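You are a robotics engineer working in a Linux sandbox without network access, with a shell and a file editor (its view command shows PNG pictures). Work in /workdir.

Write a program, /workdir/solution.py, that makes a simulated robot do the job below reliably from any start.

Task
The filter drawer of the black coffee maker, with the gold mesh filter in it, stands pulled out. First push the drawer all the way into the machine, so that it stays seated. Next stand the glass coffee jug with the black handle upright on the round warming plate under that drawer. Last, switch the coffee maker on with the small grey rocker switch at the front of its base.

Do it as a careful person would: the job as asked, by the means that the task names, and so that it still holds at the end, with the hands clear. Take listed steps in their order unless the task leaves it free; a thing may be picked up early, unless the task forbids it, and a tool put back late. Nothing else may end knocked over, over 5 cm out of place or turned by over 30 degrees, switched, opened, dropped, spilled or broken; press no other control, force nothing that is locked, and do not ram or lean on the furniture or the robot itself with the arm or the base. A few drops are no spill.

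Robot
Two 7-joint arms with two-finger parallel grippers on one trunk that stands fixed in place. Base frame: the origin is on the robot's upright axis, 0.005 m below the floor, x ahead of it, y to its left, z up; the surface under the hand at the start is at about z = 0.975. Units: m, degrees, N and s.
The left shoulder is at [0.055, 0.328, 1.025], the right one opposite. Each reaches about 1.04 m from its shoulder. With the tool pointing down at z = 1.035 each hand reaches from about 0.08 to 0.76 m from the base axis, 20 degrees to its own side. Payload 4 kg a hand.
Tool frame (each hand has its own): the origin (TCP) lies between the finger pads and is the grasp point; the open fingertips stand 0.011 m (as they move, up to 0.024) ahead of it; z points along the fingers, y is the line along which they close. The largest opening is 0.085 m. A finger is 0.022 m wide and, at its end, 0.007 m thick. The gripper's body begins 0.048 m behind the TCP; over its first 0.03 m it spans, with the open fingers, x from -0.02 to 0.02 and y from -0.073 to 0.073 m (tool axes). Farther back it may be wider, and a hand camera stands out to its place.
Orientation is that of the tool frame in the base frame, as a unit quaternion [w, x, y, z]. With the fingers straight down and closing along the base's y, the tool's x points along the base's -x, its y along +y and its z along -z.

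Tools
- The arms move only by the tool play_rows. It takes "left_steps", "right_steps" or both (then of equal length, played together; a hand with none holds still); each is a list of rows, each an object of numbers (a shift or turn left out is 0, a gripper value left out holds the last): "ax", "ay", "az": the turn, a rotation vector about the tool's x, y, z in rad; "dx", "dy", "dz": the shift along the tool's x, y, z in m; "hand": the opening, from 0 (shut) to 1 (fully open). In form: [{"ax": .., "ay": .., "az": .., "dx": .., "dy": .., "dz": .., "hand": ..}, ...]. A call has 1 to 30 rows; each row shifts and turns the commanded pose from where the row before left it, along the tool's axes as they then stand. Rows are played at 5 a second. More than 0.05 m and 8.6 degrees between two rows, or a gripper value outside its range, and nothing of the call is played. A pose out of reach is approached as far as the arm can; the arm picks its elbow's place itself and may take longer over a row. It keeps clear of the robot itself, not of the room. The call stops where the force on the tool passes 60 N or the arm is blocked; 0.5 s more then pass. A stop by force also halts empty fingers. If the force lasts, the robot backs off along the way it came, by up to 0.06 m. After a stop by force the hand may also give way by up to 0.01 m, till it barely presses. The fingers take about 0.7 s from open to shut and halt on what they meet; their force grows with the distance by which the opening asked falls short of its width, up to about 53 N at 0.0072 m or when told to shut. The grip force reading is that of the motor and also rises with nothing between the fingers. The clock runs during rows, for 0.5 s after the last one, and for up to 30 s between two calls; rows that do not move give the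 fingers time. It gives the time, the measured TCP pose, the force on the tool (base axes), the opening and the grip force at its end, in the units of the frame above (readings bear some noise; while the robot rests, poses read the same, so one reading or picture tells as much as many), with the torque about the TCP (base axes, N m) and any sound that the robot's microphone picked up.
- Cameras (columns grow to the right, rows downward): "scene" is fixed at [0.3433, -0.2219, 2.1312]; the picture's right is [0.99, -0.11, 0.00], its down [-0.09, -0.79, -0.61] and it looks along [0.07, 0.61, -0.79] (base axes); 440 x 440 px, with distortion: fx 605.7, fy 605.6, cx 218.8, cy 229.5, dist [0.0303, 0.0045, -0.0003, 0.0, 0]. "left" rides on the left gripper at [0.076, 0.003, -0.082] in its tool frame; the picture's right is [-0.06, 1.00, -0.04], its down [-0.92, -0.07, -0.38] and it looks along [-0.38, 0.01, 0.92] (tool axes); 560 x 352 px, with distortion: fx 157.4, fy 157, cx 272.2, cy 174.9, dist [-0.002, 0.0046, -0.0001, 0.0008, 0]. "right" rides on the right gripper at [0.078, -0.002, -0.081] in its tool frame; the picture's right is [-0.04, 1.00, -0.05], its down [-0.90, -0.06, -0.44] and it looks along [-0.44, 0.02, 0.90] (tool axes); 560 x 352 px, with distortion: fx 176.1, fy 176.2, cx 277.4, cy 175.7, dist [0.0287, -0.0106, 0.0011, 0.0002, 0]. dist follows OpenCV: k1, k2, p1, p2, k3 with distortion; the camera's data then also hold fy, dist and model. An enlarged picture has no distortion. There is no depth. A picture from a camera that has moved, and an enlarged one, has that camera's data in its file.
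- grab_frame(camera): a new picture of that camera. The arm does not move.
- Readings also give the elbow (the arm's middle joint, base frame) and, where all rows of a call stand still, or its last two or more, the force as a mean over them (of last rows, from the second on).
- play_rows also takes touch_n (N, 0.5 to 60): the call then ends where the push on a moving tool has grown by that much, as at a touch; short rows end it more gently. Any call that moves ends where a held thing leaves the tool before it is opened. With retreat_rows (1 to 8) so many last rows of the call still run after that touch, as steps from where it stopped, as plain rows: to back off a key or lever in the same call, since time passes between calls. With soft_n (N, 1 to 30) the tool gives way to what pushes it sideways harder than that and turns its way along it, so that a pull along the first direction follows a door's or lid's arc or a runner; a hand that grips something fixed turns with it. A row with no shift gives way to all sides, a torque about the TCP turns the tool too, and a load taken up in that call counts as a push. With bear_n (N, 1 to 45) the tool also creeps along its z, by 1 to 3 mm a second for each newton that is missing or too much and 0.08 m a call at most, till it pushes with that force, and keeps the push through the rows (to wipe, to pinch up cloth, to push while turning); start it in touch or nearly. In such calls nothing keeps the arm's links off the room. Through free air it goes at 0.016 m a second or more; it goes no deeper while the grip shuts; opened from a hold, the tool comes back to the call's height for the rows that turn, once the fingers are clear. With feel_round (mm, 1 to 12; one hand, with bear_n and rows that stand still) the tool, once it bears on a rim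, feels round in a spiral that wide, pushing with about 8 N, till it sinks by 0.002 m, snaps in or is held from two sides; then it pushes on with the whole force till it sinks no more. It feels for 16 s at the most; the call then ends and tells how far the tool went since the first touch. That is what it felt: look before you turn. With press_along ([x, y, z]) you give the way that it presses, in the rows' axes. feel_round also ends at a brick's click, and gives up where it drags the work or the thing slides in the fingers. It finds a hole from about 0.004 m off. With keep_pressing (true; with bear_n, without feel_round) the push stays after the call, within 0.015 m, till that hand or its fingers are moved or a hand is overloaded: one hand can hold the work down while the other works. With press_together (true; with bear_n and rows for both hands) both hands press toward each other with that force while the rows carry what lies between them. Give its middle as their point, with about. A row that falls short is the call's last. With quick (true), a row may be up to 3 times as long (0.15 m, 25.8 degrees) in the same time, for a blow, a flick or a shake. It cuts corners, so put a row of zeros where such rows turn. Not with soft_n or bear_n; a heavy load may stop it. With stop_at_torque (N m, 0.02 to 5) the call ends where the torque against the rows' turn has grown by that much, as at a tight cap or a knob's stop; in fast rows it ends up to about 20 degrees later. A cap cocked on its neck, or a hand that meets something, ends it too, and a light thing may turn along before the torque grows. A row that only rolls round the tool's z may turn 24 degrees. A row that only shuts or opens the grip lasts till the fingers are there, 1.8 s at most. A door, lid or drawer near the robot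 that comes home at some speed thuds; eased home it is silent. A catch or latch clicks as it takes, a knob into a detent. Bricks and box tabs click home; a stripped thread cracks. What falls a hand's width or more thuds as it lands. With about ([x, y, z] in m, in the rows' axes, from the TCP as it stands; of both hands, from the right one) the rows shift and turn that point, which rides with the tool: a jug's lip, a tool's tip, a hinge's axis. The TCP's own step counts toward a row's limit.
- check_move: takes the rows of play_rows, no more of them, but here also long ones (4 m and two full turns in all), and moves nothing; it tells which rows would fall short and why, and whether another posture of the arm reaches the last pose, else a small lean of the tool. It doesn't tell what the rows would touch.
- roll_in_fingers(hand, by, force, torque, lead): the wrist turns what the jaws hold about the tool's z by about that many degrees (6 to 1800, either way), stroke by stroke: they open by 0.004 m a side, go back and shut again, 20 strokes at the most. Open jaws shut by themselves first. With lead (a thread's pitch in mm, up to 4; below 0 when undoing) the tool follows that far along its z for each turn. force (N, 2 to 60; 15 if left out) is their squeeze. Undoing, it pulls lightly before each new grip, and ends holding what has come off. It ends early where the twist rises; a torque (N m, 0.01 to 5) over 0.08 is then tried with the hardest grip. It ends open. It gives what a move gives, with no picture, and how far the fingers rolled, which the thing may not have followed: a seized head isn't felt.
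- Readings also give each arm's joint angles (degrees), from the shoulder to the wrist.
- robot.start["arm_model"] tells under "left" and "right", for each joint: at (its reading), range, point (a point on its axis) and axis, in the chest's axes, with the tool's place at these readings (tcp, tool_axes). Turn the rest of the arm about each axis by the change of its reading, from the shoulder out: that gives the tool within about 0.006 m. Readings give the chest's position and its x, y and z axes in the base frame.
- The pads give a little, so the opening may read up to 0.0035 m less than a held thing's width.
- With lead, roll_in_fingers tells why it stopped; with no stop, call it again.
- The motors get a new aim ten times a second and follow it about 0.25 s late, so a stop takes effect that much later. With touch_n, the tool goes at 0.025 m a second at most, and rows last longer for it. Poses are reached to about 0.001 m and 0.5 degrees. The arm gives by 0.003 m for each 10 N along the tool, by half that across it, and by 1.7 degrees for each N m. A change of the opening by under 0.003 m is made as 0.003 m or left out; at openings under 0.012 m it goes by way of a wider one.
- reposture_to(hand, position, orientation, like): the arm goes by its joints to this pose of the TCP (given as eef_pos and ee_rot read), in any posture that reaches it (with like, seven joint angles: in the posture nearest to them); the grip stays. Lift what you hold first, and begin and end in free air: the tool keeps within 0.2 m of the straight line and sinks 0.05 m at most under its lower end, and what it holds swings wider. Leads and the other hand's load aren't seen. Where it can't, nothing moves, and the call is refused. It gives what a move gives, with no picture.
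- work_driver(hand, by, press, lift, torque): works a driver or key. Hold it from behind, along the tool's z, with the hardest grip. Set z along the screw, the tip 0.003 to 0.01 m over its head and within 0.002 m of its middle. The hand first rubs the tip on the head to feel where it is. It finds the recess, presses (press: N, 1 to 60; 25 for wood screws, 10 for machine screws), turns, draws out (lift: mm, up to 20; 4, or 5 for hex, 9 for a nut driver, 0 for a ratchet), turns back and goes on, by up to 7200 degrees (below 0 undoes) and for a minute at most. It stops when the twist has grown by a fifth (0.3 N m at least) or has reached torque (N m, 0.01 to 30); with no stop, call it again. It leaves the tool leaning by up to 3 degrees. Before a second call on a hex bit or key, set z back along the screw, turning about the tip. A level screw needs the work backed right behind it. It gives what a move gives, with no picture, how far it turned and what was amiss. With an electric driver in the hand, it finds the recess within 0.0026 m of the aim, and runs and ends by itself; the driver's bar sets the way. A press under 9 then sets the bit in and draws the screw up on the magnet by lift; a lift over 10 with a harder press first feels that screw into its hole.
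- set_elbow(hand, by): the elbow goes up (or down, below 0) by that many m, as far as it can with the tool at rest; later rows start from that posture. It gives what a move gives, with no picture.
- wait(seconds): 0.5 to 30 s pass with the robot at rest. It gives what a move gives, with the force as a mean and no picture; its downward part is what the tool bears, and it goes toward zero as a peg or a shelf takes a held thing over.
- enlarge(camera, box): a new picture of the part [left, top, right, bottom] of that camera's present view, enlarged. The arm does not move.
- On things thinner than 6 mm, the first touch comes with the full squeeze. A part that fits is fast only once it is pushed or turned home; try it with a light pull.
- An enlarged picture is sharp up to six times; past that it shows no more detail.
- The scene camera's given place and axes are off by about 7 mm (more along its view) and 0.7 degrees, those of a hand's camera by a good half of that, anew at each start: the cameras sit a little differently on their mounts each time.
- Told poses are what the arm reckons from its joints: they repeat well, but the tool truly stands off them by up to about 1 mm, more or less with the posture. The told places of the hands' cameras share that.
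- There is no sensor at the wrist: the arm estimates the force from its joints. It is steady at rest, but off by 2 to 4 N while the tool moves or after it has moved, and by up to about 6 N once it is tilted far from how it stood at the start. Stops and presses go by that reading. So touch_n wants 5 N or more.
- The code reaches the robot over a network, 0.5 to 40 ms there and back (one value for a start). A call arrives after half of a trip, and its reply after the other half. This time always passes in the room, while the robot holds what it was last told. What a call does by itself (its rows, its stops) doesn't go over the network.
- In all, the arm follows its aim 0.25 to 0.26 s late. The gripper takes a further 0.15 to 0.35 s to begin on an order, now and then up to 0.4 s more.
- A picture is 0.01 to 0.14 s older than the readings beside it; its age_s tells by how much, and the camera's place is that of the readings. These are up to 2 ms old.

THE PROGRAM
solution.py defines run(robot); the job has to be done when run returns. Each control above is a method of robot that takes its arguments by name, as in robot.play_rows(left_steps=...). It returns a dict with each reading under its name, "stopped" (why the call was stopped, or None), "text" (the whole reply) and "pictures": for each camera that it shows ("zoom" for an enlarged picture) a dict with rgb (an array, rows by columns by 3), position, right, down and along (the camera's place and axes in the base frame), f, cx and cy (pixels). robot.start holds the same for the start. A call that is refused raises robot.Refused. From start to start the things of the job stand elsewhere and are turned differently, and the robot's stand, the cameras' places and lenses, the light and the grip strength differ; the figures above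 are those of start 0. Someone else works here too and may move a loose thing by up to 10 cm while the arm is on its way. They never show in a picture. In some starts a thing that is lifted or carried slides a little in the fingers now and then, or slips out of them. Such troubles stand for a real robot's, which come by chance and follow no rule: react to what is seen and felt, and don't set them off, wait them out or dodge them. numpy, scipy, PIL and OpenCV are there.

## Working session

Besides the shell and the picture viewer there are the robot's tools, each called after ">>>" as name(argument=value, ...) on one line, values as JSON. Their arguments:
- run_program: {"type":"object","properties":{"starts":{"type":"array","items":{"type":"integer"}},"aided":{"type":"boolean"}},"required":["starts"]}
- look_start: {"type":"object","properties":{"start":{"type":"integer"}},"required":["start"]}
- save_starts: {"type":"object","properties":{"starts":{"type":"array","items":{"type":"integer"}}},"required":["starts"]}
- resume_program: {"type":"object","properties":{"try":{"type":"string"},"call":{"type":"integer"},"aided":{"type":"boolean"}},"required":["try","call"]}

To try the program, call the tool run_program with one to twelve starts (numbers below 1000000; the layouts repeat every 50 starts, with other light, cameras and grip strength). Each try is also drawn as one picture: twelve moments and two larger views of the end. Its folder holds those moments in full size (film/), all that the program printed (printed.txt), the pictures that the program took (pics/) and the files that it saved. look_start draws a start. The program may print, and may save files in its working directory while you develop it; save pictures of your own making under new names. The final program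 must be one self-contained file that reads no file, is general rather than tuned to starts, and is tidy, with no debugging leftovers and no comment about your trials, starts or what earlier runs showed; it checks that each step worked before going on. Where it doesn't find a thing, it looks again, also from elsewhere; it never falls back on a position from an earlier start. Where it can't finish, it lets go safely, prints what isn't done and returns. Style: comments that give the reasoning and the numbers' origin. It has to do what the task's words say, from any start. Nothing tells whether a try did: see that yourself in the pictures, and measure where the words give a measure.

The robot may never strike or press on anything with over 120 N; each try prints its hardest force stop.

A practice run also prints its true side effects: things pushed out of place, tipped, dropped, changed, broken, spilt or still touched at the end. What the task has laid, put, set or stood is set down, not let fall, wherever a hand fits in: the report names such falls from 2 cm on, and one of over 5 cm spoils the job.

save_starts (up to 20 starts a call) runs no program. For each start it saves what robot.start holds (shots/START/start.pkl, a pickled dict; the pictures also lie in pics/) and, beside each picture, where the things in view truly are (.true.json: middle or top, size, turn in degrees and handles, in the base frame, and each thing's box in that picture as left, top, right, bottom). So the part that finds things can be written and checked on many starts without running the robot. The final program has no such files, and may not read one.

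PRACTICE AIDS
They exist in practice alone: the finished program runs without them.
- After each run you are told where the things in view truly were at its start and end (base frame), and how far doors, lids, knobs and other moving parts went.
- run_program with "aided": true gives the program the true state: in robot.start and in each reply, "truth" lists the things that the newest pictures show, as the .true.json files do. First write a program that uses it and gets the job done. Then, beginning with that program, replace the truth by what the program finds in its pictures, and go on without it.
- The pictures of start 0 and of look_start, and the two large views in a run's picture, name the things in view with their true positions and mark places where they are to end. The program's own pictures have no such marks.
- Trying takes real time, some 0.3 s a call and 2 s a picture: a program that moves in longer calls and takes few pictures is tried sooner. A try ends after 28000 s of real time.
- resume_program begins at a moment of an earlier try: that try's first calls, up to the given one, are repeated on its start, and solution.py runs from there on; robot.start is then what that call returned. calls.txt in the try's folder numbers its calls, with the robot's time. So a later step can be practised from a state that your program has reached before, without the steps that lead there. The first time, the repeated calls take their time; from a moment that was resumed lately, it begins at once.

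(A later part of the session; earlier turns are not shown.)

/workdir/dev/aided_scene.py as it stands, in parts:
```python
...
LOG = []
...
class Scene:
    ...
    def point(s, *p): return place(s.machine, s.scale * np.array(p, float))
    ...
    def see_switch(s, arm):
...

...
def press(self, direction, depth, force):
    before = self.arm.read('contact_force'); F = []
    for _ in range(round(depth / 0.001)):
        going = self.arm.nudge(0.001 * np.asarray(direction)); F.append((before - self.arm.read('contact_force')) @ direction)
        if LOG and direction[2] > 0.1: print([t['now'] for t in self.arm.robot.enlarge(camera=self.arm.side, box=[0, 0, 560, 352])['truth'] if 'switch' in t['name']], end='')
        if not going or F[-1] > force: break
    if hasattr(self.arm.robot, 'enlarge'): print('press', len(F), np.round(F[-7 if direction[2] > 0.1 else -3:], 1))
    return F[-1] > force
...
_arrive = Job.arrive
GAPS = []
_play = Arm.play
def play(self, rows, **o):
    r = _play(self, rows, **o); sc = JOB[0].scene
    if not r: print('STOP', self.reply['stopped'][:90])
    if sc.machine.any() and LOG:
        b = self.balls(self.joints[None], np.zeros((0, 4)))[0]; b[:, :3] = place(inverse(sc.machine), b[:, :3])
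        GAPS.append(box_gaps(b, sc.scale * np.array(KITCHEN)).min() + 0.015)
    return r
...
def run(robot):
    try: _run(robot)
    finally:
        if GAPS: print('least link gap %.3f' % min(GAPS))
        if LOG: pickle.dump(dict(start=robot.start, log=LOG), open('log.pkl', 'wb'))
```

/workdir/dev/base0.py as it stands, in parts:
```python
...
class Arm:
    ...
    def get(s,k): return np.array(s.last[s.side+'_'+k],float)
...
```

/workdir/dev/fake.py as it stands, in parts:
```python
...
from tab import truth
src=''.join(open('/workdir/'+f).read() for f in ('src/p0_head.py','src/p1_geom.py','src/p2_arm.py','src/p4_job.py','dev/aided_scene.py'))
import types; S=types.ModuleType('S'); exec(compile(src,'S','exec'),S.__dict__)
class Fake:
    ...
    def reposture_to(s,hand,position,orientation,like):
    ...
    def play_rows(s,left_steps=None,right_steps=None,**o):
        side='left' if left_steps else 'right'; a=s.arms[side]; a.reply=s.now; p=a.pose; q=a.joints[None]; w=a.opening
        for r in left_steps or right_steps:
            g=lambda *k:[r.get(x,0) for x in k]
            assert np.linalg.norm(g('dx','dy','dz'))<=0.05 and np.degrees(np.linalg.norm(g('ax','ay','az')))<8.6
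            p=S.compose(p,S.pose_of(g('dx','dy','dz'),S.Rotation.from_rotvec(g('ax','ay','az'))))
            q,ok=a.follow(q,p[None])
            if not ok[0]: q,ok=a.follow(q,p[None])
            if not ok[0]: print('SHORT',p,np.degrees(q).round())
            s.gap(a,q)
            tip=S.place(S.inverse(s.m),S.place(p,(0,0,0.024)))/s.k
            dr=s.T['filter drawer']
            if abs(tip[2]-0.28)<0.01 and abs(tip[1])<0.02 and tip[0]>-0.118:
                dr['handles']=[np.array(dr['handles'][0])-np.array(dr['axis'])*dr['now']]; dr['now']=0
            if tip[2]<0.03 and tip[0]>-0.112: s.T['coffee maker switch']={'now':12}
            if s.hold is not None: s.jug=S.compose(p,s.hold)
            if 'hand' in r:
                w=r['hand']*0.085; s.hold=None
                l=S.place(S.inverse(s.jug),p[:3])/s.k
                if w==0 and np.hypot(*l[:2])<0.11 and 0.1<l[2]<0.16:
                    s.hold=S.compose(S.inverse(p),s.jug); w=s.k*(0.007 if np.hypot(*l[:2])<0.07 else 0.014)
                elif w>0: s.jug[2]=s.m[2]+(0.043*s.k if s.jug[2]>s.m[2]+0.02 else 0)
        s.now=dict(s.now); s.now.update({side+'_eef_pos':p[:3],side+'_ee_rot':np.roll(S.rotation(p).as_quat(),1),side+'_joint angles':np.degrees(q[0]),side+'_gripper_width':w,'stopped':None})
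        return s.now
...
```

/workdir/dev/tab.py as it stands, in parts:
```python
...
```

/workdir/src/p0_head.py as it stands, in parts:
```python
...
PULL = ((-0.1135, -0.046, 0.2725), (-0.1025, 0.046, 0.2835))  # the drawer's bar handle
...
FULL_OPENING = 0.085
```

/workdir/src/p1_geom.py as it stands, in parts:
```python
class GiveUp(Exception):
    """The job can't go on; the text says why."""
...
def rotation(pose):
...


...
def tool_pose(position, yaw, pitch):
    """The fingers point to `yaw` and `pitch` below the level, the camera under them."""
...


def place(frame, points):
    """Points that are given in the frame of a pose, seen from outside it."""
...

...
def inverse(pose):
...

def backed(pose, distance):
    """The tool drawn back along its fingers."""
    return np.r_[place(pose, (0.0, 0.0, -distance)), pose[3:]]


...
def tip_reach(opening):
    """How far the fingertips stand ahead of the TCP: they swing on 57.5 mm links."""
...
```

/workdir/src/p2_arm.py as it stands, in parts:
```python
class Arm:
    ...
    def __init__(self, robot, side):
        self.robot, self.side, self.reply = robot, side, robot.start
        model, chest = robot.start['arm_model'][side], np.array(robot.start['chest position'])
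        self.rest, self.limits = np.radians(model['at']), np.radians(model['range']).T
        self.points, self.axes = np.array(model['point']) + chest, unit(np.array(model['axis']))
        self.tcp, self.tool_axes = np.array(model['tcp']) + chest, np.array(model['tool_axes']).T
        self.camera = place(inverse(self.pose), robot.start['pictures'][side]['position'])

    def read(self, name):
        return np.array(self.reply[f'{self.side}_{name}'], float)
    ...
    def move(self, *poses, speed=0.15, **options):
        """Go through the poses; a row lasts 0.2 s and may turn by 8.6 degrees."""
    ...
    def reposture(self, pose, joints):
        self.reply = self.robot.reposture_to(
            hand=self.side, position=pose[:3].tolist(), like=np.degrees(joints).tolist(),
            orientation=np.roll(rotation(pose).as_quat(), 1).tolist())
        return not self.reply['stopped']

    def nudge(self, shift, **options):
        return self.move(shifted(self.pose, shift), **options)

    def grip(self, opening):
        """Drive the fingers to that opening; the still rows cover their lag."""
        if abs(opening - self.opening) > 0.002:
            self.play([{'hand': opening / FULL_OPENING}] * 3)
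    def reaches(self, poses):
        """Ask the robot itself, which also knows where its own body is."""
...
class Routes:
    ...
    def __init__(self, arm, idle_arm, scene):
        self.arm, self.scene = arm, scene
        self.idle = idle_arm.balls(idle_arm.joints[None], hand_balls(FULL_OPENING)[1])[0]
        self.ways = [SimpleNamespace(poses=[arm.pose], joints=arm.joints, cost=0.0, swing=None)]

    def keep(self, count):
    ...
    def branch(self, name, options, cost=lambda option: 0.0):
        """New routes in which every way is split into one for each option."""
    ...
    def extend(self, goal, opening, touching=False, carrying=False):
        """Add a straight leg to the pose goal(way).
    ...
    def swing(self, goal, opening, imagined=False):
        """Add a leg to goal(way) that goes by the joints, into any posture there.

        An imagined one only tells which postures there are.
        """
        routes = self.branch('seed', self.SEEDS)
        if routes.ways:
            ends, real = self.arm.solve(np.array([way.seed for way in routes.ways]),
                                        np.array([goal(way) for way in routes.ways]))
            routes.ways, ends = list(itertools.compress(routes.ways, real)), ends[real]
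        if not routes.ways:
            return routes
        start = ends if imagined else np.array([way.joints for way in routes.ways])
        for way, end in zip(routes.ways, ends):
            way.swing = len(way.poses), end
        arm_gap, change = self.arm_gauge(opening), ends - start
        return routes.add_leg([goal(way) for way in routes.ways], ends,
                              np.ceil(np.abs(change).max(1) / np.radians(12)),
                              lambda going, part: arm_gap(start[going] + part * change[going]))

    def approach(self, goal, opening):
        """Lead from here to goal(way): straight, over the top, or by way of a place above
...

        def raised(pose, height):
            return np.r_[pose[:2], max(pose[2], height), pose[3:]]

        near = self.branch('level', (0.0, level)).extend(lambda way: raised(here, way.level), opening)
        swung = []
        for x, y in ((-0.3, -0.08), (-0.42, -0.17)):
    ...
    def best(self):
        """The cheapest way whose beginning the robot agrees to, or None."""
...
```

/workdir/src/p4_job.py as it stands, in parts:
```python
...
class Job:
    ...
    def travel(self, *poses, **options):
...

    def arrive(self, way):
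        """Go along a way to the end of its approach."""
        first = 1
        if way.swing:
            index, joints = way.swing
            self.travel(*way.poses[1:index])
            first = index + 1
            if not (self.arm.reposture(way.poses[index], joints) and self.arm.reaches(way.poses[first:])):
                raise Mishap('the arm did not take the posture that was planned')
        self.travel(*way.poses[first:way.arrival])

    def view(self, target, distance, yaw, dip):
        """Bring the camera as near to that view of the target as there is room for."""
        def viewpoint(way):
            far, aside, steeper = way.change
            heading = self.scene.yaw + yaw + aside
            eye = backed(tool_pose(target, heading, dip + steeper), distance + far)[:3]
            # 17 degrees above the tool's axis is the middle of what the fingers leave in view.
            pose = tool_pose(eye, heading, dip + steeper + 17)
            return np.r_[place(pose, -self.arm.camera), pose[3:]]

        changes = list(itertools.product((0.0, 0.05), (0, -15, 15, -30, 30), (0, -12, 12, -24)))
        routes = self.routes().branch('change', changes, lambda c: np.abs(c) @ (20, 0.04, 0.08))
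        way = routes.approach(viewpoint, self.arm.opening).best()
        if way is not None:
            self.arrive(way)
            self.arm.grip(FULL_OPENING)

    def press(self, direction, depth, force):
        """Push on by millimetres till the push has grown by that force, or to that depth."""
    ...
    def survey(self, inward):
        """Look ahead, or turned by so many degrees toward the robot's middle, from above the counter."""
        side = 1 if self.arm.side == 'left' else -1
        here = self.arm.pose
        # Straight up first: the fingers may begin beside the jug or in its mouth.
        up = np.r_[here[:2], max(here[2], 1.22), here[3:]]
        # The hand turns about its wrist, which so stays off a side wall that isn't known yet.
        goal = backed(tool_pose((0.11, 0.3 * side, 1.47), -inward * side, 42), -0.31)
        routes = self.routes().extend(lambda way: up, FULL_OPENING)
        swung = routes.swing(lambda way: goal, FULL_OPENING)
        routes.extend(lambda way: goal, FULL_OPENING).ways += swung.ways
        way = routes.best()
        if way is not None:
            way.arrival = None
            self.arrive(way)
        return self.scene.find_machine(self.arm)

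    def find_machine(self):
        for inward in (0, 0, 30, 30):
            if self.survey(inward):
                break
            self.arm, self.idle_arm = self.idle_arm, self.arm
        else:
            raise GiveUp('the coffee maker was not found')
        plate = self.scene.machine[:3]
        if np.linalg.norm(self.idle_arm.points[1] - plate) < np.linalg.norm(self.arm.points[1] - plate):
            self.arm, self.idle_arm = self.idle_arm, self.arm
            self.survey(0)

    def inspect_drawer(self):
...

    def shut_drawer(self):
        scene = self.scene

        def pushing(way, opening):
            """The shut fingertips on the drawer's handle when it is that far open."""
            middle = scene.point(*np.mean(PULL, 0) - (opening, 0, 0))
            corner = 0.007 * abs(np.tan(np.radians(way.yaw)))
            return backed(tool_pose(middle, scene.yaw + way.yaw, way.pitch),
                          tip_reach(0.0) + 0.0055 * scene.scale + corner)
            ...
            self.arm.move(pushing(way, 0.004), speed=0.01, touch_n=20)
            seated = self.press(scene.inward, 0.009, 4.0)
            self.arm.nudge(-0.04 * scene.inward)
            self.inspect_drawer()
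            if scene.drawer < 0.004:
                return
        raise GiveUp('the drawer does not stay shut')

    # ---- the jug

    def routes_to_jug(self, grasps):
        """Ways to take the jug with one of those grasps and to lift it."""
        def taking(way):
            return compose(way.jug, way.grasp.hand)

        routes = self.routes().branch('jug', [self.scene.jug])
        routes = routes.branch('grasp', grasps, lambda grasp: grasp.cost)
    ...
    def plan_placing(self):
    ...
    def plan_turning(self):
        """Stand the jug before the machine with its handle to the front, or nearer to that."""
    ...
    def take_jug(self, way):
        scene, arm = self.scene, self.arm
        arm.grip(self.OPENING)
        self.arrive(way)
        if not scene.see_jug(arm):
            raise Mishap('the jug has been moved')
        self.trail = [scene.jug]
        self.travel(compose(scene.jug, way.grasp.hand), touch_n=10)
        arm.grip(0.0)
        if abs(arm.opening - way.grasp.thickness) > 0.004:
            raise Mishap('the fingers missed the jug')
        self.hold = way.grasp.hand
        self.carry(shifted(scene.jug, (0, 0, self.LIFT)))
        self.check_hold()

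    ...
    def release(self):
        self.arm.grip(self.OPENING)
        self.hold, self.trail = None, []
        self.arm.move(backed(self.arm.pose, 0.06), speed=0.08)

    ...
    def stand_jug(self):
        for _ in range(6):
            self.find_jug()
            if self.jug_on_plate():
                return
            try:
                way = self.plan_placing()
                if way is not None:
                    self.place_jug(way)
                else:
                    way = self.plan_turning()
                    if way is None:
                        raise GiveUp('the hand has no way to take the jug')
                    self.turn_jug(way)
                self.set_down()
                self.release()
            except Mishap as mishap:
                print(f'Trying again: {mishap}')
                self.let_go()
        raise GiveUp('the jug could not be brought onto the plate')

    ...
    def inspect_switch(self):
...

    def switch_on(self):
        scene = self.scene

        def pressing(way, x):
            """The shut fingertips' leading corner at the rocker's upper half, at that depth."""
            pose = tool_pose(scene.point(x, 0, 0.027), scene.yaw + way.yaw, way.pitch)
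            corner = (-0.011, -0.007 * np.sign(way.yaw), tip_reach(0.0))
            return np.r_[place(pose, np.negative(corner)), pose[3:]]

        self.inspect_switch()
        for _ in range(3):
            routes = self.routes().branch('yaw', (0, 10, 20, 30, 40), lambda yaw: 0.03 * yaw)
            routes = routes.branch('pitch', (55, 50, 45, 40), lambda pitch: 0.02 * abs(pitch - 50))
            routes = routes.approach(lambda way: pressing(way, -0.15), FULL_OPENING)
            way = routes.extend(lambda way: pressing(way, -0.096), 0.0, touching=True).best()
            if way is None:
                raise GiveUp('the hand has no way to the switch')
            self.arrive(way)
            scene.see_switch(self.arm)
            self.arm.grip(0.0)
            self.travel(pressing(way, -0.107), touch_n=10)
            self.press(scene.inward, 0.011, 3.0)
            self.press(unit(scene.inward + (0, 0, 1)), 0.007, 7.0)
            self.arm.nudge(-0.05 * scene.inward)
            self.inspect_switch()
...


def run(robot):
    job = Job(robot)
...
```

```bash
cd /workdir && python3 - <<'E'
import re
p='src/p2_arm.py'; s=open(p).read()
s=s.replace("""        self.camera = place(inverse(self.pose), robot.start['pictures'][side]['position'])
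""","""        self.camera = place(inverse(self.pose), robot.start['pictures'][side]['position'])
        self.refused = np.zeros((0, 7))  # postures that the robot would not swing into
""")
s=s.replace("""        self.reply = self.robot.reposture_to(
            hand=self.side, position=pose[:3].tolist(), like=np.degrees(joints).tolist(),
            orientation=np.roll(rotation(pose).as_quat(), 1).tolist())
        return not self.reply['stopped']
""","""        try:
            self.reply = self.robot.reposture_to(
                hand=self.side, position=pose[:3].tolist(), like=np.degrees(joints).tolist(),
                orientation=np.roll(rotation(pose).as_quat(), 1).tolist())
            if not self.reply['stopped']:
                return True
        except self.robot.Refused:
            pass
        self.refused = np.r_[self.refused, [joints]]
        return False
""")
s=s.replace("""            routes.ways, ends = list(itertools.compress(routes.ways, real)), ends[real]
""","""            real &= (cdist(ends, self.arm.refused) > 0.4).all(1)
            routes.ways, ends = list(itertools.compress(routes.ways, real)), ends[real]
""")
s=s.replace("""            way.swing = len(way.poses), end
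""","""            way.swing = len(way.poses), end
            way.cost += 0.0 if imagined else end[1] ** 2  # an upright upper arm has the most room
""")
open(p,'w').write(s)

p='src/p4_job.py'; s=open(p).read()
a=s.index("    def arrive(self, way):"); b=s.index("    def view(self")
s=s[:a]+'''    def go(self, plan):
        """Go along the way that plan() gives, to the end of its approach; None if there is none.

        Where the arm does not take the posture that was foreseen, the plan is made anew.
        """
        for _ in range(6):
            way, first = plan(), 1
            if way is None:
                break
            if way.swing:
                index, joints = way.swing
                self.travel(*way.poses[1:index])
                first = index + 1
                if not (self.arm.reposture(way.poses[index], joints)
                        and self.arm.reaches(way.poses[first:])):
                    continue
            self.travel(*way.poses[first:way.arrival])
            return way
        return None

'''+s[b:]
s=s.replace("""        routes = self.routes().branch('change', changes, lambda c: np.abs(c) @ (20, 0.04, 0.08))
        way = routes.approach(viewpoint, self.arm.opening).best()
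        if way is not None:
            self.arrive(way)
            self.arm.grip(FULL_OPENING)
""","""        def plan():
            routes = self.routes().branch('change', changes, lambda c: np.abs(c) @ (20, 0.04, 0.08))
            return routes.approach(viewpoint, self.arm.opening).best()

        if self.go(plan):
            self.arm.grip(FULL_OPENING)
""")
a=s.index("        here = self.arm.pose\n        # Straight up"); b=s.index("    def find_machine(self)")
s=s[:a]+'''        # The hand turns about its wrist, which so stays off a side wall that isn't known yet.
        goal = backed(tool_pose((0.11, 0.3 * side, 1.47), -inward * side, 42), -0.31)

        def plan():
            # Straight up first: the fingers may begin beside the jug or in its mouth.
            routes = self.routes().extend(lambda way: raised(way.poses[0], 1.22), FULL_OPENING)
            swung = routes.swing(lambda way: goal, FULL_OPENING)
            routes.extend(lambda way: goal, FULL_OPENING).ways += swung.ways
            return routes.best()

        self.go(plan)
        return self.scene.find_machine(self.arm)

'''+s[b:]
a=s.index("    def shut_drawer(self)"); b=s.index("    # ---- the jug")
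s=s[:a]+'''    def pushing_pose(self, way, opening):
        """The shut fingertips on the drawer's handle when it is that far open."""
        scene = self.scene
        # A little to the right, toward the middle of the machine's footprint.
        spot = scene.point(*np.mean(PULL, 0) - (opening, 0.012, -0.002))
        corner = 0.007 * abs(np.tan(np.radians(way.yaw)))
        return backed(tool_pose(spot, scene.yaw + way.yaw, way.pitch),
                      tip_reach(0.0) + 0.0055 * scene.scale + corner)

    def plan_pushing(self):
        opening = self.scene.drawer
        routes = self.routes().branch('yaw', (0, 10, 20, 30), lambda yaw: 0.03 * yaw)
        routes = routes.branch('pitch', (45, 38, 30, 20), lambda pitch: 0.06 * (45 - pitch))
        routes = routes.approach(lambda way: self.pushing_pose(way, opening + 0.04), 0.0)
        self.scene.drawer = 0.0
        routes.extend(lambda way: self.pushing_pose(way, 0.0), 0.0, touching=True)
        self.scene.drawer = opening
        return routes.best()

    def push_drawer(self, way):
        arm, inward = self.arm, self.scene.inward
        self.travel(self.pushing_pose(way, self.scene.drawer + 0.012), touch_n=10)
        free, seat = arm.read('contact_force'), self.pushing_pose(way, 0.0)
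        for _ in range(80):
            load = free - arm.read('contact_force')
            if (seat - arm.pose)[:3] @ inward < 0.004 or load @ inward > 40:
                break
            if -load[2] < min(1.5 * (load @ inward) - 4, 35):
                arm.nudge((0, 0, -0.001))
            else:
                arm.nudge(0.003 * inward)
        self.press(inward, 0.012, 5.0)
        arm.move(backed(arm.pose, 0.04), speed=0.05)

    def shut_drawer(self):
        self.inspect_drawer()
        for _ in range(3):
            self.arm.grip(0.0)
            way = self.go(self.plan_pushing)
            if way is None:
                raise GiveUp('the hand has no way to the drawer')
            self.push_drawer(way)
            self.inspect_drawer()
            if self.scene.drawer < 0.004:
                return
        raise GiveUp('the drawer does not stay shut')

'''+s[b:]
s=s.replace("""        arm.grip(self.OPENING)
        self.arrive(way)
""","")
s=s.replace("""                way = self.plan_placing()
""","""                self.arm.grip(self.OPENING)
                way = self.go(self.plan_placing)
""").replace("way = self.plan_turning()","way = self.go(self.plan_turning)")
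a=s.index("    def switch_on(self)"); b=s.index("def run(robot)")
s=s[:a]+'''    def pinching_pose(self, x, pitch):
        """The fingertips' leading corners at that depth, level with the rocker's middle."""
        pose = tool_pose(self.scene.point(x, 0, 0.024), self.scene.yaw, pitch)
        return np.r_[place(pose, (0.011, 0.0, -tip_reach(0.022 * self.scene.scale))), pose[3:]]

    def plan_switching(self):
        routes = self.routes().branch('pitch', (41, 43, 45, 48), lambda pitch: 0.0)
        routes = routes.approach(lambda way: self.pinching_pose(-0.13, way.pitch + 7), 0.04)
        for more in (7, 0, 14):
            routes.extend(lambda way: self.pinching_pose(-0.095, way.pitch + more), 0.04, touching=True)
        return routes.best()

    def switch_on(self):
        scene, arm = self.scene, self.arm
        self.inspect_switch()
        for _ in range(3):
            arm.grip(0.04)
            way = self.go(self.plan_switching)
            if way is None:
                raise GiveUp('the hand has no way to the switch')
            scene.see_switch(arm)
            for _ in range(2):
                for _ in range(2):
                    self.travel(self.pinching_pose(-0.0945, way.pitch), touch_n=10)
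                arm.grip(0.0)
                arm.move(self.pinching_pose(-0.0945, way.pitch + 14), speed=0.01)
                arm.grip(0.04)
            arm.nudge(-0.04 * scene.inward)
            self.inspect_switch()
            if scene.rocker > 8:
                return
        raise GiveUp('the rocker does not go over')


'''+s[b:]
open(p,'w').write(s)

p='src/p2_arm.py'; s=open(p).read()
s=s.replace("""        def raised(pose, height):
            return np.r_[pose[:2], max(pose[2], height), pose[3:]]

""","").replace("cost=0.0, swing=None)]","cost=0.0,\n                                     swing=None, arrival=None)]")
open(p,'w').write(s)
p='src/p1_geom.py'; s=open(p).read()
s=s.replace("def backed(",'''def raised(pose, height):
    return np.r_[pose[:2], max(pose[2], height), pose[3:]]


def backed(''')
open(p,'w').write(s)

p='dev/aided_scene.py'; s=open(p).read()
s=s.replace("""    if sc.machine.any() and LOG:
""","""    if sc.machine.any() and LOG:
        TR.append(dict(pose=self.pose, F=self.read('contact_force'), M=self.read('wrist_torque'), w=self.opening, rows=rows, heard=self.reply.get('heard'), clock=self.reply['clock'], T={t['name']: t for t in self.reply['truth'] if 'coffee' in t['name'] or 'drawer' in t['name']}))
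""").replace("GAPS = []","GAPS = []; TR = []").replace("log=LOG)","log=LOG, tr=TR)")
s=s.replace("""        if LOG and direction[2] > 0.1: print([t['now'] for t in self.arm.robot.enlarge(camera=self.arm.side, box=[0, 0, 560, 352])['truth'] if 'switch' in t['name']], end='')
""","")
open(p,'w').write(s)
p='dev/fake.py'; s=open(p).read()
s=s.replace("abs(tip[2]-0.28)<0.01 and","abs(tip[2]-0.28)<0.014 and")
open(p,'w').write(s)
E
time python3 dev/fake.py $(seq 0 39) | cut -c1-250
```

```text
Traceback (most recent call last):
  File "/workdir/dev/fake.py", line 6, in <module>
    import types; S=types.ModuleType('S'); exec(compile(src,'S','exec'),S.__dict__)
                                           ~~~~^^^^^^^^^^^^^^^^^^^^^^^^^^^^^^^^^^^^
  File "S", line 956, in <module>
AttributeError: type object 'Job' has no attribute 'arrive'

real	0m0.219s
user	0m0.361s
sys	0m0.024s
```

```bash
cd /workdir && sed -i '/^_arrive = Job.arrive/d' dev/aided_scene.py && time OMP_NUM_THREADS=1 python3 dev/fake.py $(seq 0 39) | cut -c1-250
```

```text
== 0 jug [-0.327  0.045] -27  3s 0.006 [23, 0] - way 0 2.8 swing 70 [-0.33  0.01] (14, 0, 90) -123 210 | way 0 2.2  195 (14, 180, 39) | way 0 4.1  43 | 
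== 1 jug [-0.248 -0.072] -169  2s 0.006 [7, 1] - way 0 1.0  [-0.18 -0.05] (12, 180, 90) -16 175 | way 0 3.8 swing 90 185 (12, 180, 45) | way 0 3.6  41 | 
== 2 jug [-0.373 -0.022] 10  3s 0.007 [23, 0] - way 0 1.4  [-0.33 -0.02] (14, 0, 90) -175 195 | way 0 3.6 swing 90 195 (14, 180, 45) | way 0 4.2  43 | 
== 3 jug [-0.327  0.002] 165  2s 0.006 [7, 1] - way 0 3.9  [-0.22 -0.05] (6, 150, 90) 10 175 | way 0 4.4 swing 90 185 (13, 180, 45) | way 0 4.2  41 | 
== 4 jug [-0.364 -0.051] -27  2s 0.031 [10, 2] - way 0 1.9 swing 70 [-0.33 -0.02] (14, 0, 90) -123 210 | way 0 3.1  195 (14, 180, 39) | - Not done: switch the coffee maker on (the hand has no way to the switch). | 
== 5 jug [-0.357 -0.01 ] 119  2s 0.007 [7, 1] - way 0 2.4  30 45 | - way 0 5.9  [-0.18 -0.02] (6, -30, 90) 56 175 | way 0 5.2 swing 90 185 (13, 180, 45) | way 0 3.8  41 | 
== 6 jug [-0.34   0.039] -142  2s 0.016 [18, 3] way 0 2.4  | - way 0 2.7 swing 70 [-0.22  0.01] (12, 0, 90) -8 210 | way 0 4.4  195 (12, 180, 45) | - Not done: switch the coffee maker on (the hand has no way to the switch). | 
== 7 jug [-0.294  0.014] -117  2s 0.006 [7, 1] - way 0 2.4 swing 70 [-0.27  0.01] (12, 0, 90) -33 210 | way 0 4.6 swing 90 185 (12, 180, 45) | way 0 4.8  41 | 
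== 8 jug [-0.201 -0.041] 153  3s 0.014 [7, 1] - way 0 0.9  [-0.22 -0.02] (14, 180, 90) 22 175 | way 0 1.4  195 (14, 180, 39) | 
== 9 jug [-0.346  0.018] -85  3s 0.031 [10, 2] - way 0 1.2  [-0.33  0.01] (14, 0, 90) -80 195 | way 0 2.6  195 (14, 180, 39) | - Not done: switch the coffee maker on (the hand has no way to the switch). | 
== 10 jug [-0.167  0.022] -104  2s -0.011 [23, 0] - way 0 7.8  [-0.22 -0.02] (6, 120, 65) -46 210 | way 0 6.5 swing 70 195 (12, 180, 45) | way 0 3.6  41 | 
== 11 jug [-0.214 -0.066] 9  4s 0.009 [12, 5] - way 0 18.1  [-0.33 -0.02] (7, 330, 90) -109 260 | - way 0 0.9  [-0.33 -0.02] (14, 0, 90) -50 210 | way 0 3.2 swing 90 185 (14, 180, 45) | - Not done: switch the coffee maker on (the hand has no way to t
== 12 jug [-0.351  0.012] -65  2s 0.002 [23, 0] way 0 2.9  | - way 0 7.6  [-0.22 -0.02] (6, 420, 90) -85 210 | way 0 6.5 swing 90 195 (12, 180, 45) | - Not done: switch the coffee maker on (the hand has no way to the switch). | 
== 13 jug [-0.264  0.002] 15  3s 0.009 [7, 1] - way 0 4.9  [-0.33 -0.02] (14, 0, 70) -200 175 | way 0 3.6 swing 90 185 (14, 180, 45) | way 0 3.5  41 | 
== 14 jug [-0.242  0.014] 21  3s 0.009 [7, 0] - way 0 19.3  [-0.22  0.01] (6, 330, 90) -61 320 | - way 0 16.5  [-0.22  0.01] (6, 390, 90) -60 260 | - way 0 1.0  [-0.22  0.01] (12, 0, 90) -50 210 | way 0 4.3 swing 90 195 (12, 180, 45) | - Not done: sw
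== 15 jug [-0.213 -0.029] 137  3s 0.014 [7, 1] - way 0 4.0  [-0.22 -0.02] (7, 150, 90) 38 175 | way 0 1.7  195 (14, 180, 39) | 
== 16 jug [-0.386  0.026] -66  2s 0.031 [10, 2] - way 0 20.3  [-0.18 -0.02] (6, 420, 65) -9 285 | - - Not done: stand the jug on the warming plate; switch the coffee maker on (the hand has no way to take the jug). | 
== 17 jug [-0.2   -0.028] 73  2s 0.006 [23, 0] - way 0 2.0 swing (0.0, 0, 0) 90 | - way 0 7.2  [-0.18 -0.05] (6, -30, 90) 102 175 | way 0 5.6 swing 90 185 (13, 180, 45) | - Not done: switch the coffee maker on (the hand has no way to the switch). | 
== 18 jug [-0.304 -0.006] 27  3s 0.01 [23, 0] - way 0 6.1  [-0.33 -0.05] (7, 180, 90) 148 175 | way 0 1.7  195 (14, 180, 39) | 
== 19 jug [-0.218 -0.01 ] 116  2s 0.006 [7, 1] - way 0 4.2  [-0.22 -0.05] (6, 180, 90) 59 175 | way 0 3.3 swing 90 185 (12, 180, 45) | way 0 3.8  41 | 
== 20 jug [-0.222 -0.062] 116  2s 0.006 [7, 1] - way 0 4.6  [-0.18 -0.05] (6, 150, 90) 59 175 | way 0 3.7  185 (13, 180, 45) | way 0 4.0  41 | 
== 21 jug [-0.239 -0.01 ] -18  10s 0.018 [23, 0] - - way 0 4.9  [-0.27 -0.05] (6, 90, 90) 193 175 | - way 0 1.0  [-0.27 -0.05] (13, 0, 90) 0 175 | - way 0 0.6  [-0.27 -0.05] (13, 0, 90) 0 175 | - way 0 0.6  [-0.27 -0.05] (13, 0, 90) 0 175 | - way 0 0
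== 22 jug [-0.365 -0.047] 40  3s 0.023 [18, 0] - way 0 2.2  [-0.33 -0.05] (13, 0, 90) -190 210 | way 0 4.0 swing 90 195 (13, 180, 45) | - Not done: switch the coffee maker on (the hand has no way to the switch). | 
== 23 jug [-0.295  0.014] 166  3s 0.023 [23, 0] - way 0 3.8  [-0.27  0.01] (6, 180, 90) 19 185 | way 0 6.4 swing 90 185 (13, 180, 45) | - Not done: switch the coffee maker on (the hand has no way to the switch). | 
== 24 jug [-0.273 -0.032] -100  2s 0.008 [14, 5] - way 0 6.9  [-0.18 -0.02] (6, 420, 90) -50 210 | way 0 7.1 swing 90 185 (12, 180, 45) | - Not done: switch the coffee maker on (the hand has no way to the switch). | 
== 25 jug [-0.219 -0.003] 172  3s 0.008 [7, 1] - way 0 1.9 swing 70 [-0.22 -0.02] (14, 0, 90) 3 175 | way 0 3.7 swing 90 185 (14, 180, 45) | way 0 3.7  41 | 
== 26 jug [-0.292  0.015] -90  3s 0.006 [7, 1] - way 0 2.5 swing 70 [-0.27  0.01] (12, 0, 90) -60 210 | way 0 4.4 swing 90 185 (12, 180, 45) | way 0 3.6  41 | 
== 27 jug [-0.296 -0.035] 34  3s 0.005 [18, 0] - way 0 5.7  [-0.27 -0.02] (13, 0, 90) -184 210 | way 0 4.3 swing 90 185 (13, 180, 45) | way 0 3.5  41 | 
== 28 jug [-0.249 -0.057] -17  2s 0.007 [18, 0] - way 0 5.6  [-0.27 -0.02] (13, 0, 70) -133 210 | way 0 5.3 swing 90 195 (13, 180, 45) | - Not done: switch the coffee maker on (the hand has no way to the switch). | 
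== 29 jug [-0.241  0.012] -35  2s -0.001 [23, 0] - way 0 2.2  (0.0, 30, 0) | - way 0 7.6  [-0.22 -0.02] (6, 210, 90) -115 210 | way 0 5.2 swing 90 195 (13, 180, 45) | way 0 7.6  41 | 
== 30 jug [-0.366 -0.017] 98  2s 0.013 [23, 0] - - way 0 2.3  [-0.27 -0.05] (13, 0, 70) 77 175 | way 0 5.3 swing 90 195 (13, 180, 45) | - Not done: switch the coffee maker on (the hand has no way to the switch). | 
== 31 jug [-0.221 -0.045] 102  3s 0.014 [7, 1] - way 0 4.2  [-0.22 -0.05] (7, 150, 90) 73 175 | way 0 1.6  195 (14, 180, 39) | 
== 32 jug [-0.312 -0.002] -39  3s 0.005 [7, 0] - way 0 19.4  [-0.18 -0.02] (6, 360, 90) -36 285 | - way 0 18.0  [-0.18 -0.02] (6, 390, 90) -60 225 | - way 0 2.1  [-0.18 -0.02] (13, 0, 90) -50 175 | way 0 5.2 swing 90 185 (13, 180, 45) | - Not done: s
== 33 jug [-0.315  0.034] 6  2s 0.006 [7, 1] - way 0 6.8  [-0.27 -0.05] (6, 180, 90) 169 175 | way 0 2.8  185 (12, 180, 45) | way 0 3.6  41 | 
== 34 jug [-0.258 -0.05 ] 169  1s 0.004 [18, 0] way 0 9.8 swing 70 185 (13, 180, 45) | way 0 4.0  41 | 
== 35 jug [-0.219 -0.046] 96  3s 0.007 [7, 1] - way 0 17.7  [-0.18 -0.05] (6, 270, 65) 29 125 | - way 0 4.3  [-0.18 -0.05] (6, 120, 90) 50 175 | way 0 3.2 swing 90 185 (13, 180, 45) | way 0 3.5  41 | 
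== 36 jug [-0.353 -0.028] -56  2s 0.002 [23, 0] - way 0 5.3  [-0.22 -0.02] (6, 420, 90) -94 210 | way 0 5.6 swing 90 195 (13, 180, 45) | way 0 4.1  45 | 
== 37 jug [-0.349  0.013] -106  2s -0.007 [18, 0] way 0 2.7  (0.0, 15, -24) | - way 0 2.1  [-0.33  0.01] (14, 180, 70) -44 210 | way 0 1.4  195 (14, 180, 39) | - Not done: switch the coffee maker on (the hand has no way to the switch). | 
== 38 jug [-0.212  0.048] 168  3s 0.019 [7, 1] - way 0 4.9  [-0.22 -0.02] (7, 180, 90) 7 175 | way 0 2.0  195 (14, 180, 39) | 
== 39 jug [-0.212  0.016] 64  3s 0.003 [18, 2] - way 0 21.3  [-0.22 -0.02] (6, 300, 65) 1 65 | - way 0 8.7  [-0.22 -0.02] (6, 210, 90) 110 175 | way 0 5.2  185 (13, 180, 45) | way 0 3.9  41 | 
real	0m51.212s
user	1m39.152s
sys	0m1.049s
```

```bash
cd /workdir && cat > dev/mk_aided.sh <<'E'
#!/bin/bash
cd /workdir; cat src/p0_head.py src/p1_geom.py src/p2_arm.py src/p4_job.py dev/aided_scene.py "$@" > solution.py
E
chmod +x dev/mk_aided.sh; dev/mk_aided.sh
```

```text
(no output)
```

>>> run_program(starts=[13,27,0], aided=true)

```text
start 13: the program ran to its end; ended at 211 s after 226 calls; force stops 0; side effects: none; picture: runs/016_start13/film.png
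truly, at the start (base frame, m): filter drawer middle [0.621, 0.448, 1.241], slid to 0.1286 (shut 0.0, open 0.134); coffee carafe middle [0.533, 0.459, 1.058], turned 103.0 degrees; coffee maker switch middle [0.679, 0.446, 1.004], turned to -12.0 degrees (shut -12.0, open 12.0); floral pot lid middle [0.536, 0.141, 1.094], turned -92.0 degrees; dishwasher latch middle [0.338, -0.329, 0.862], slid to 0.0 (shut 0.0, open 0.059); glass turntable plate middle [0.544, -0.104, 1.058], turned -92.0 degrees; glass turntable plate middle [0.544, -0.1, 1.047], turned -92.0 degrees; mesh coffee filter middle [0.644, 0.448, 1.257], turned -92.0 degrees; plastic bowl lid middle [0.727, -0.402, 1.126], turned 88.0 degrees; dishwasher stop button middle [0.313, -0.244, 0.784], slid to -0.0 (shut 0.0, open 0.003); dishwasher hot wash button middle [0.314, -0.208, 0.784], slid to -0.0 (shut 0.0, open 0.003); dish rack middle [0.702, -0.521, 1.062], turned -92.0 degrees; dishwasher heated dry button middle [0.315, -0.171, 0.784], slid to -0.0 (shut 0.0, open 0.003); round storage lid middle [0.664, -0.592, 1.077], turned -92.0 degrees; baking sheet middle [0.548, -0.001, 1.027], turned -90.0 degrees; baking sheet middle [0.546, 0.009, 1.001], turned -94.0 degrees
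truly, at the end (base frame, m): filter drawer middle [0.751, 0.445, 1.241], slid to 0.0 (shut 0.0, open 0.134); coffee carafe middle [0.757, 0.444, 1.101], turned -87.0 degrees; coffee maker switch middle [0.681, 0.448, 1.004], turned to -11.8 degrees (shut -12.0, open 12.0); water tank middle [0.774, 0.32, 1.128], turned -92.0 degrees; coffee maker middle [0.81, 0.404, 1.165], turned -92.0 degrees; dishwasher latch middle [0.338, -0.329, 0.862], slid to 0.0 (shut 0.0, open 0.059); floral pot lid middle [0.536, 0.141, 1.094], turned -92.0 degrees; glass turntable plate middle [0.544, -0.104, 1.058], turned -92.0 degrees; glass turntable plate middle [0.544, -0.1, 1.047], turned -92.0 degrees; little wooden sign middle [0.816, 0.162, 1.075], turned -92.0 degrees; plastic bowl lid middle [0.727, -0.402, 1.126], turned 88.0 degrees; dishwasher stop button middle [0.313, -0.244, 0.784], slid to -0.0 (shut 0.0, open 0.003); dishwasher hot wash button middle [0.314, -0.208, 0.784], slid to -0.0 (shut 0.0, open 0.003); vase of yellow flowers middle [0.901, 0.163, 1.131], turned -92.0 degrees; dish rack middle [0.702, -0.521, 1.062], turned -92.0 degrees; dishwasher heated dry button middle [0.315, -0.171, 0.784], slid to -0.0 (shut 0.0, open 0.003)
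truly, parts that move: filter drawer slides from 0 (shut) to 134 (open) mm: 128.6 at the start, -0 to 128.6 on the way, 0 at the end; coffee maker switch turns from -12 (shut) to 12 (open) degrees: -12 at the start, -12 to -11.8 on the way, -11.8 at the end; dishwasher latch slides from 0 (shut) to 59 (open) mm: 0 at the start, 0 to 0 on the way, 0 at the end; dishwasher stop button slides from 0 (shut) to 3 (open) mm: -0 at the start, -0 to -0 on the way, -0 at the end; dishwasher hot wash button slides from 0 (shut) to 3 (open) mm: -0 at the start, -0 to -0 on the way, -0 at the end; dishwasher heated dry button slides from 0 (shut) to 3 (open) mm: -0 at the start, -0 to -0 on the way, -0 at the end; towel drawer slides from 0 (shut) to 407 (open) mm: 0 at the start, 0 to 0 on the way, 0 at the end
press 12 [3.5 4.7 4.6]
no way 0; way 0 3.5  [-0.33 -0.02] (14, 0, 70) -200 175
w 14.9 36N tilt 1 z 10; w 14.9 36N tilt 3 z 2; press 7 [2.5 1.9 3.8]
way 0 3.9 swing 90 185 (14, 180, 45)
w 14.9 36N tilt 0 z 13; w 14.9 36N tilt 0 z 55; press 9 [0.8 3.3 5. ]
way 0 3.2  43
way 0 3.0  43
way 0 2.8  41
Not done: switch the coffee maker on (the rocker does not go over).
least link gap 0.041

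start 27: the program ran to its end; ended at 134 s after 156 calls; force stops 0; side effects: none; picture: runs/016_start27/film.png
truly, at the start (base frame, m): filter drawer middle [0.626, 0.397, 1.115], slid to 0.1072 (shut 0.0, open 0.12); coffee carafe middle [0.503, 0.387, 0.951], turned 119.0 degrees; warming plate top [0.756, 0.387, 0.922], turned -94.0 degrees; coffee maker switch middle [0.669, 0.394, 0.902], turned to -12.0 degrees (shut -12.0, open 12.0); plastic bowl lid middle [0.677, -0.373, 1.011], turned 86.0 degrees; stemless wine glass middle [0.683, -0.27, 0.94], turned -94.0 degrees; dish rack middle [0.651, -0.476, 0.953], turned -94.0 degrees; round storage lid middle [0.616, -0.526, 0.966], turned -95.0 degrees; glass turntable plate middle [0.526, -0.093, 0.949], turned -94.0 degrees; glass turntable plate middle [0.527, -0.089, 0.939], turned -94.0 degrees; wooden drain board middle [0.656, -0.474, 0.888], turned -94.0 degrees; lid middle [0.774, -0.277, 0.973], turned -94.0 degrees; tub lid middle [0.708, -0.527, 0.975], turned -94.0 degrees; empty jam jar middle [0.774, -0.277, 0.931], turned -94.0 degrees; dishwasher latch middle [0.332, -0.289, 0.774], slid to 0.0 (shut 0.0, open 0.053); baking sheet middle [0.533, 0.0, 0.922], turned -93.0 degrees
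truly, at the end (base frame, m): filter drawer middle [0.734, 0.389, 1.115], slid to 0.0 (shut 0.0, open 0.12); coffee carafe middle [0.73, 0.386, 0.989], turned -89.0 degrees; warming plate top [0.757, 0.387, 0.922], turned -95.0 degrees; coffee maker switch middle [0.671, 0.395, 0.902], turned to -12.0 degrees (shut -12.0, open 12.0); water tank middle [0.75, 0.276, 1.013], turned -95.0 degrees; plastic bowl lid middle [0.677, -0.373, 1.011], turned 86.0 degrees; coffee maker middle [0.785, 0.35, 1.047], turned -95.0 degrees; floral pot lid middle [0.528, 0.128, 0.981], turned -94.0 degrees; stemless wine glass middle [0.683, -0.27, 0.94], turned -94.0 degrees; dish rack middle [0.651, -0.476, 0.953], turned -94.0 degrees; round storage lid middle [0.616, -0.526, 0.966], turned -95.0 degrees; glass turntable plate middle [0.526, -0.093, 0.949], turned -94.0 degrees; little wooden sign middle [0.781, 0.133, 0.966], turned -94.0 degrees; glass turntable plate middle [0.527, -0.089, 0.939], turned -94.0 degrees; wooden drain board middle [0.656, -0.474, 0.888], turned -94.0 degrees; lid middle [0.774, -0.277, 0.973], turned -94.0 degrees
truly, parts that move: filter drawer slides from 0 (shut) to 120 (open) mm: 107.2 at the start, -0 to 107.2 on the way, 0 at the end; coffee maker switch turns from -12 (shut) to 12 (open) degrees: -12 at the start, -12 to -12 on the way, -12 at the end; dishwasher latch slides from 0 (shut) to 53 (open) mm: 0 at the start, 0 to 0 on the way, 0 at the end; towel drawer slides from 0 (shut) to 366 (open) mm: -0 at the start, -0 to -0 on the way, -0 at the end
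press 11 [1.9 4.4 6.5]
no way 0; way 0 5.6  [-0.27 -0.02] (13, 0, 90) -184 210
w 13.2 94N tilt 0 z 11; w 13.2 94N tilt 0 z 10; press 8 [1.4 2.5 6.7]
way 0 4.1 swing 90 185 (13, 180, 45)
w 13.2 93N tilt 0 z 10; w 13.2 94N tilt 3 z 42; press 7 [2.6 2.9 4. ]
no way 0; Not done: switch the coffee maker on (the hand has no way to the switch).
least link gap 0.019

start 0: the program ran to its end; ended at 153 s after 164 calls; force stops 0; side effects: none; picture: runs/016_start0/film.png
truly, at the start (base frame, m): filter drawer middle [0.543, 0.438, 1.231], slid to 0.114 (shut 0.0, open 0.133); coffee carafe middle [0.377, 0.472, 1.05], turned 63.0 degrees; warming plate top [0.683, 0.438, 1.018], turned -90.0 degrees; coffee maker switch middle [0.587, 0.438, 0.996], turned to -12.0 degrees (shut -12.0, open 12.0); floral pot lid middle [0.455, 0.136, 1.085], turned -90.0 degrees; mesh coffee filter middle [0.566, 0.438, 1.246], turned -90.0 degrees; glass turntable plate middle [0.471, -0.109, 1.047], turned -90.0 degrees; glass turntable plate middle [0.471, -0.105, 1.036], turned -90.0 degrees; plastic bowl lid middle [0.661, -0.4, 1.116], turned 90.0 degrees; stemless wine glass middle [0.66, -0.27, 1.038], turned -90.0 degrees; water tank middle [0.685, 0.315, 1.119], turned -90.0 degrees; dish rack middle [0.64, -0.518, 1.054], turned -90.0 degrees; round storage lid middle [0.606, -0.59, 1.068], turned -90.0 degrees; wooden drain board middle [0.646, -0.516, 0.981], turned -90.0 degrees; baking sheet middle [0.471, -0.008, 1.016], turned -89.0 degrees; drying mat middle [0.497, -0.026, 0.978], turned -90.0 degrees
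truly, at the end (base frame, m): filter drawer middle [0.652, 0.448, 1.231], slid to 0.0 (shut 0.0, open 0.133); coffee carafe middle [0.652, 0.441, 1.092], turned -75.0 degrees; warming plate top [0.677, 0.448, 1.018], turned -90.0 degrees; coffee maker switch middle [0.582, 0.448, 0.997], turned to 11.9 degrees (shut -12.0, open 12.0); water tank middle [0.68, 0.324, 1.119], turned -90.0 degrees; coffee maker middle [0.712, 0.409, 1.156], turned -90.0 degrees; glass turntable plate middle [0.471, -0.109, 1.047], turned -90.0 degrees; glass turntable plate middle [0.471, -0.105, 1.036], turned -90.0 degrees; floral pot lid middle [0.455, 0.136, 1.085], turned -90.0 degrees; plastic bowl lid middle [0.661, -0.4, 1.116], turned 90.0 degrees; stemless wine glass middle [0.66, -0.27, 1.038], turned -90.0 degrees; little wooden sign middle [0.732, 0.161, 1.078], turned -90.0 degrees; dish rack middle [0.64, -0.518, 1.054], turned -90.0 degrees; round storage lid middle [0.606, -0.59, 1.068], turned -90.0 degrees; wooden drain board middle [0.646, -0.516, 0.981], turned -90.0 degrees; baking sheet middle [0.471, -0.008, 1.016], turned -89.0 degrees
truly, parts that move: filter drawer slides from 0 (shut) to 133 (open) mm: 114 at the start, -0 to 114 on the way, 0 at the end; coffee maker switch turns from -12 (shut) to 12 (open) degrees: -12 at the start, -12 to 11.9 on the way, 11.9 at the end
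press 6 [1.1 3.5 6.6]
no way 0; way 0 2.8 swing 70 [-0.33  0.01] (14, 0, 90) -123 210
w 14.5 53N tilt 1 z 10; w 14.5 53N tilt 0 z 12; press 7 [0.4 1.8 5.5]
way 0 2.3  195 (14, 180, 39)
w 14.5 52N tilt 1 z 11; w 14.5 53N tilt 0 z 56; press 8 [2.2 2.5 4. ]
way 0 4.0  41
STOP stopped in row 4 (left hand): the arm was blocked (upper arm on something outside); the co
STOP stopped in row 1 (left hand): the arm was blocked (upper arm on something outside); the co
least link gap -0.001
```

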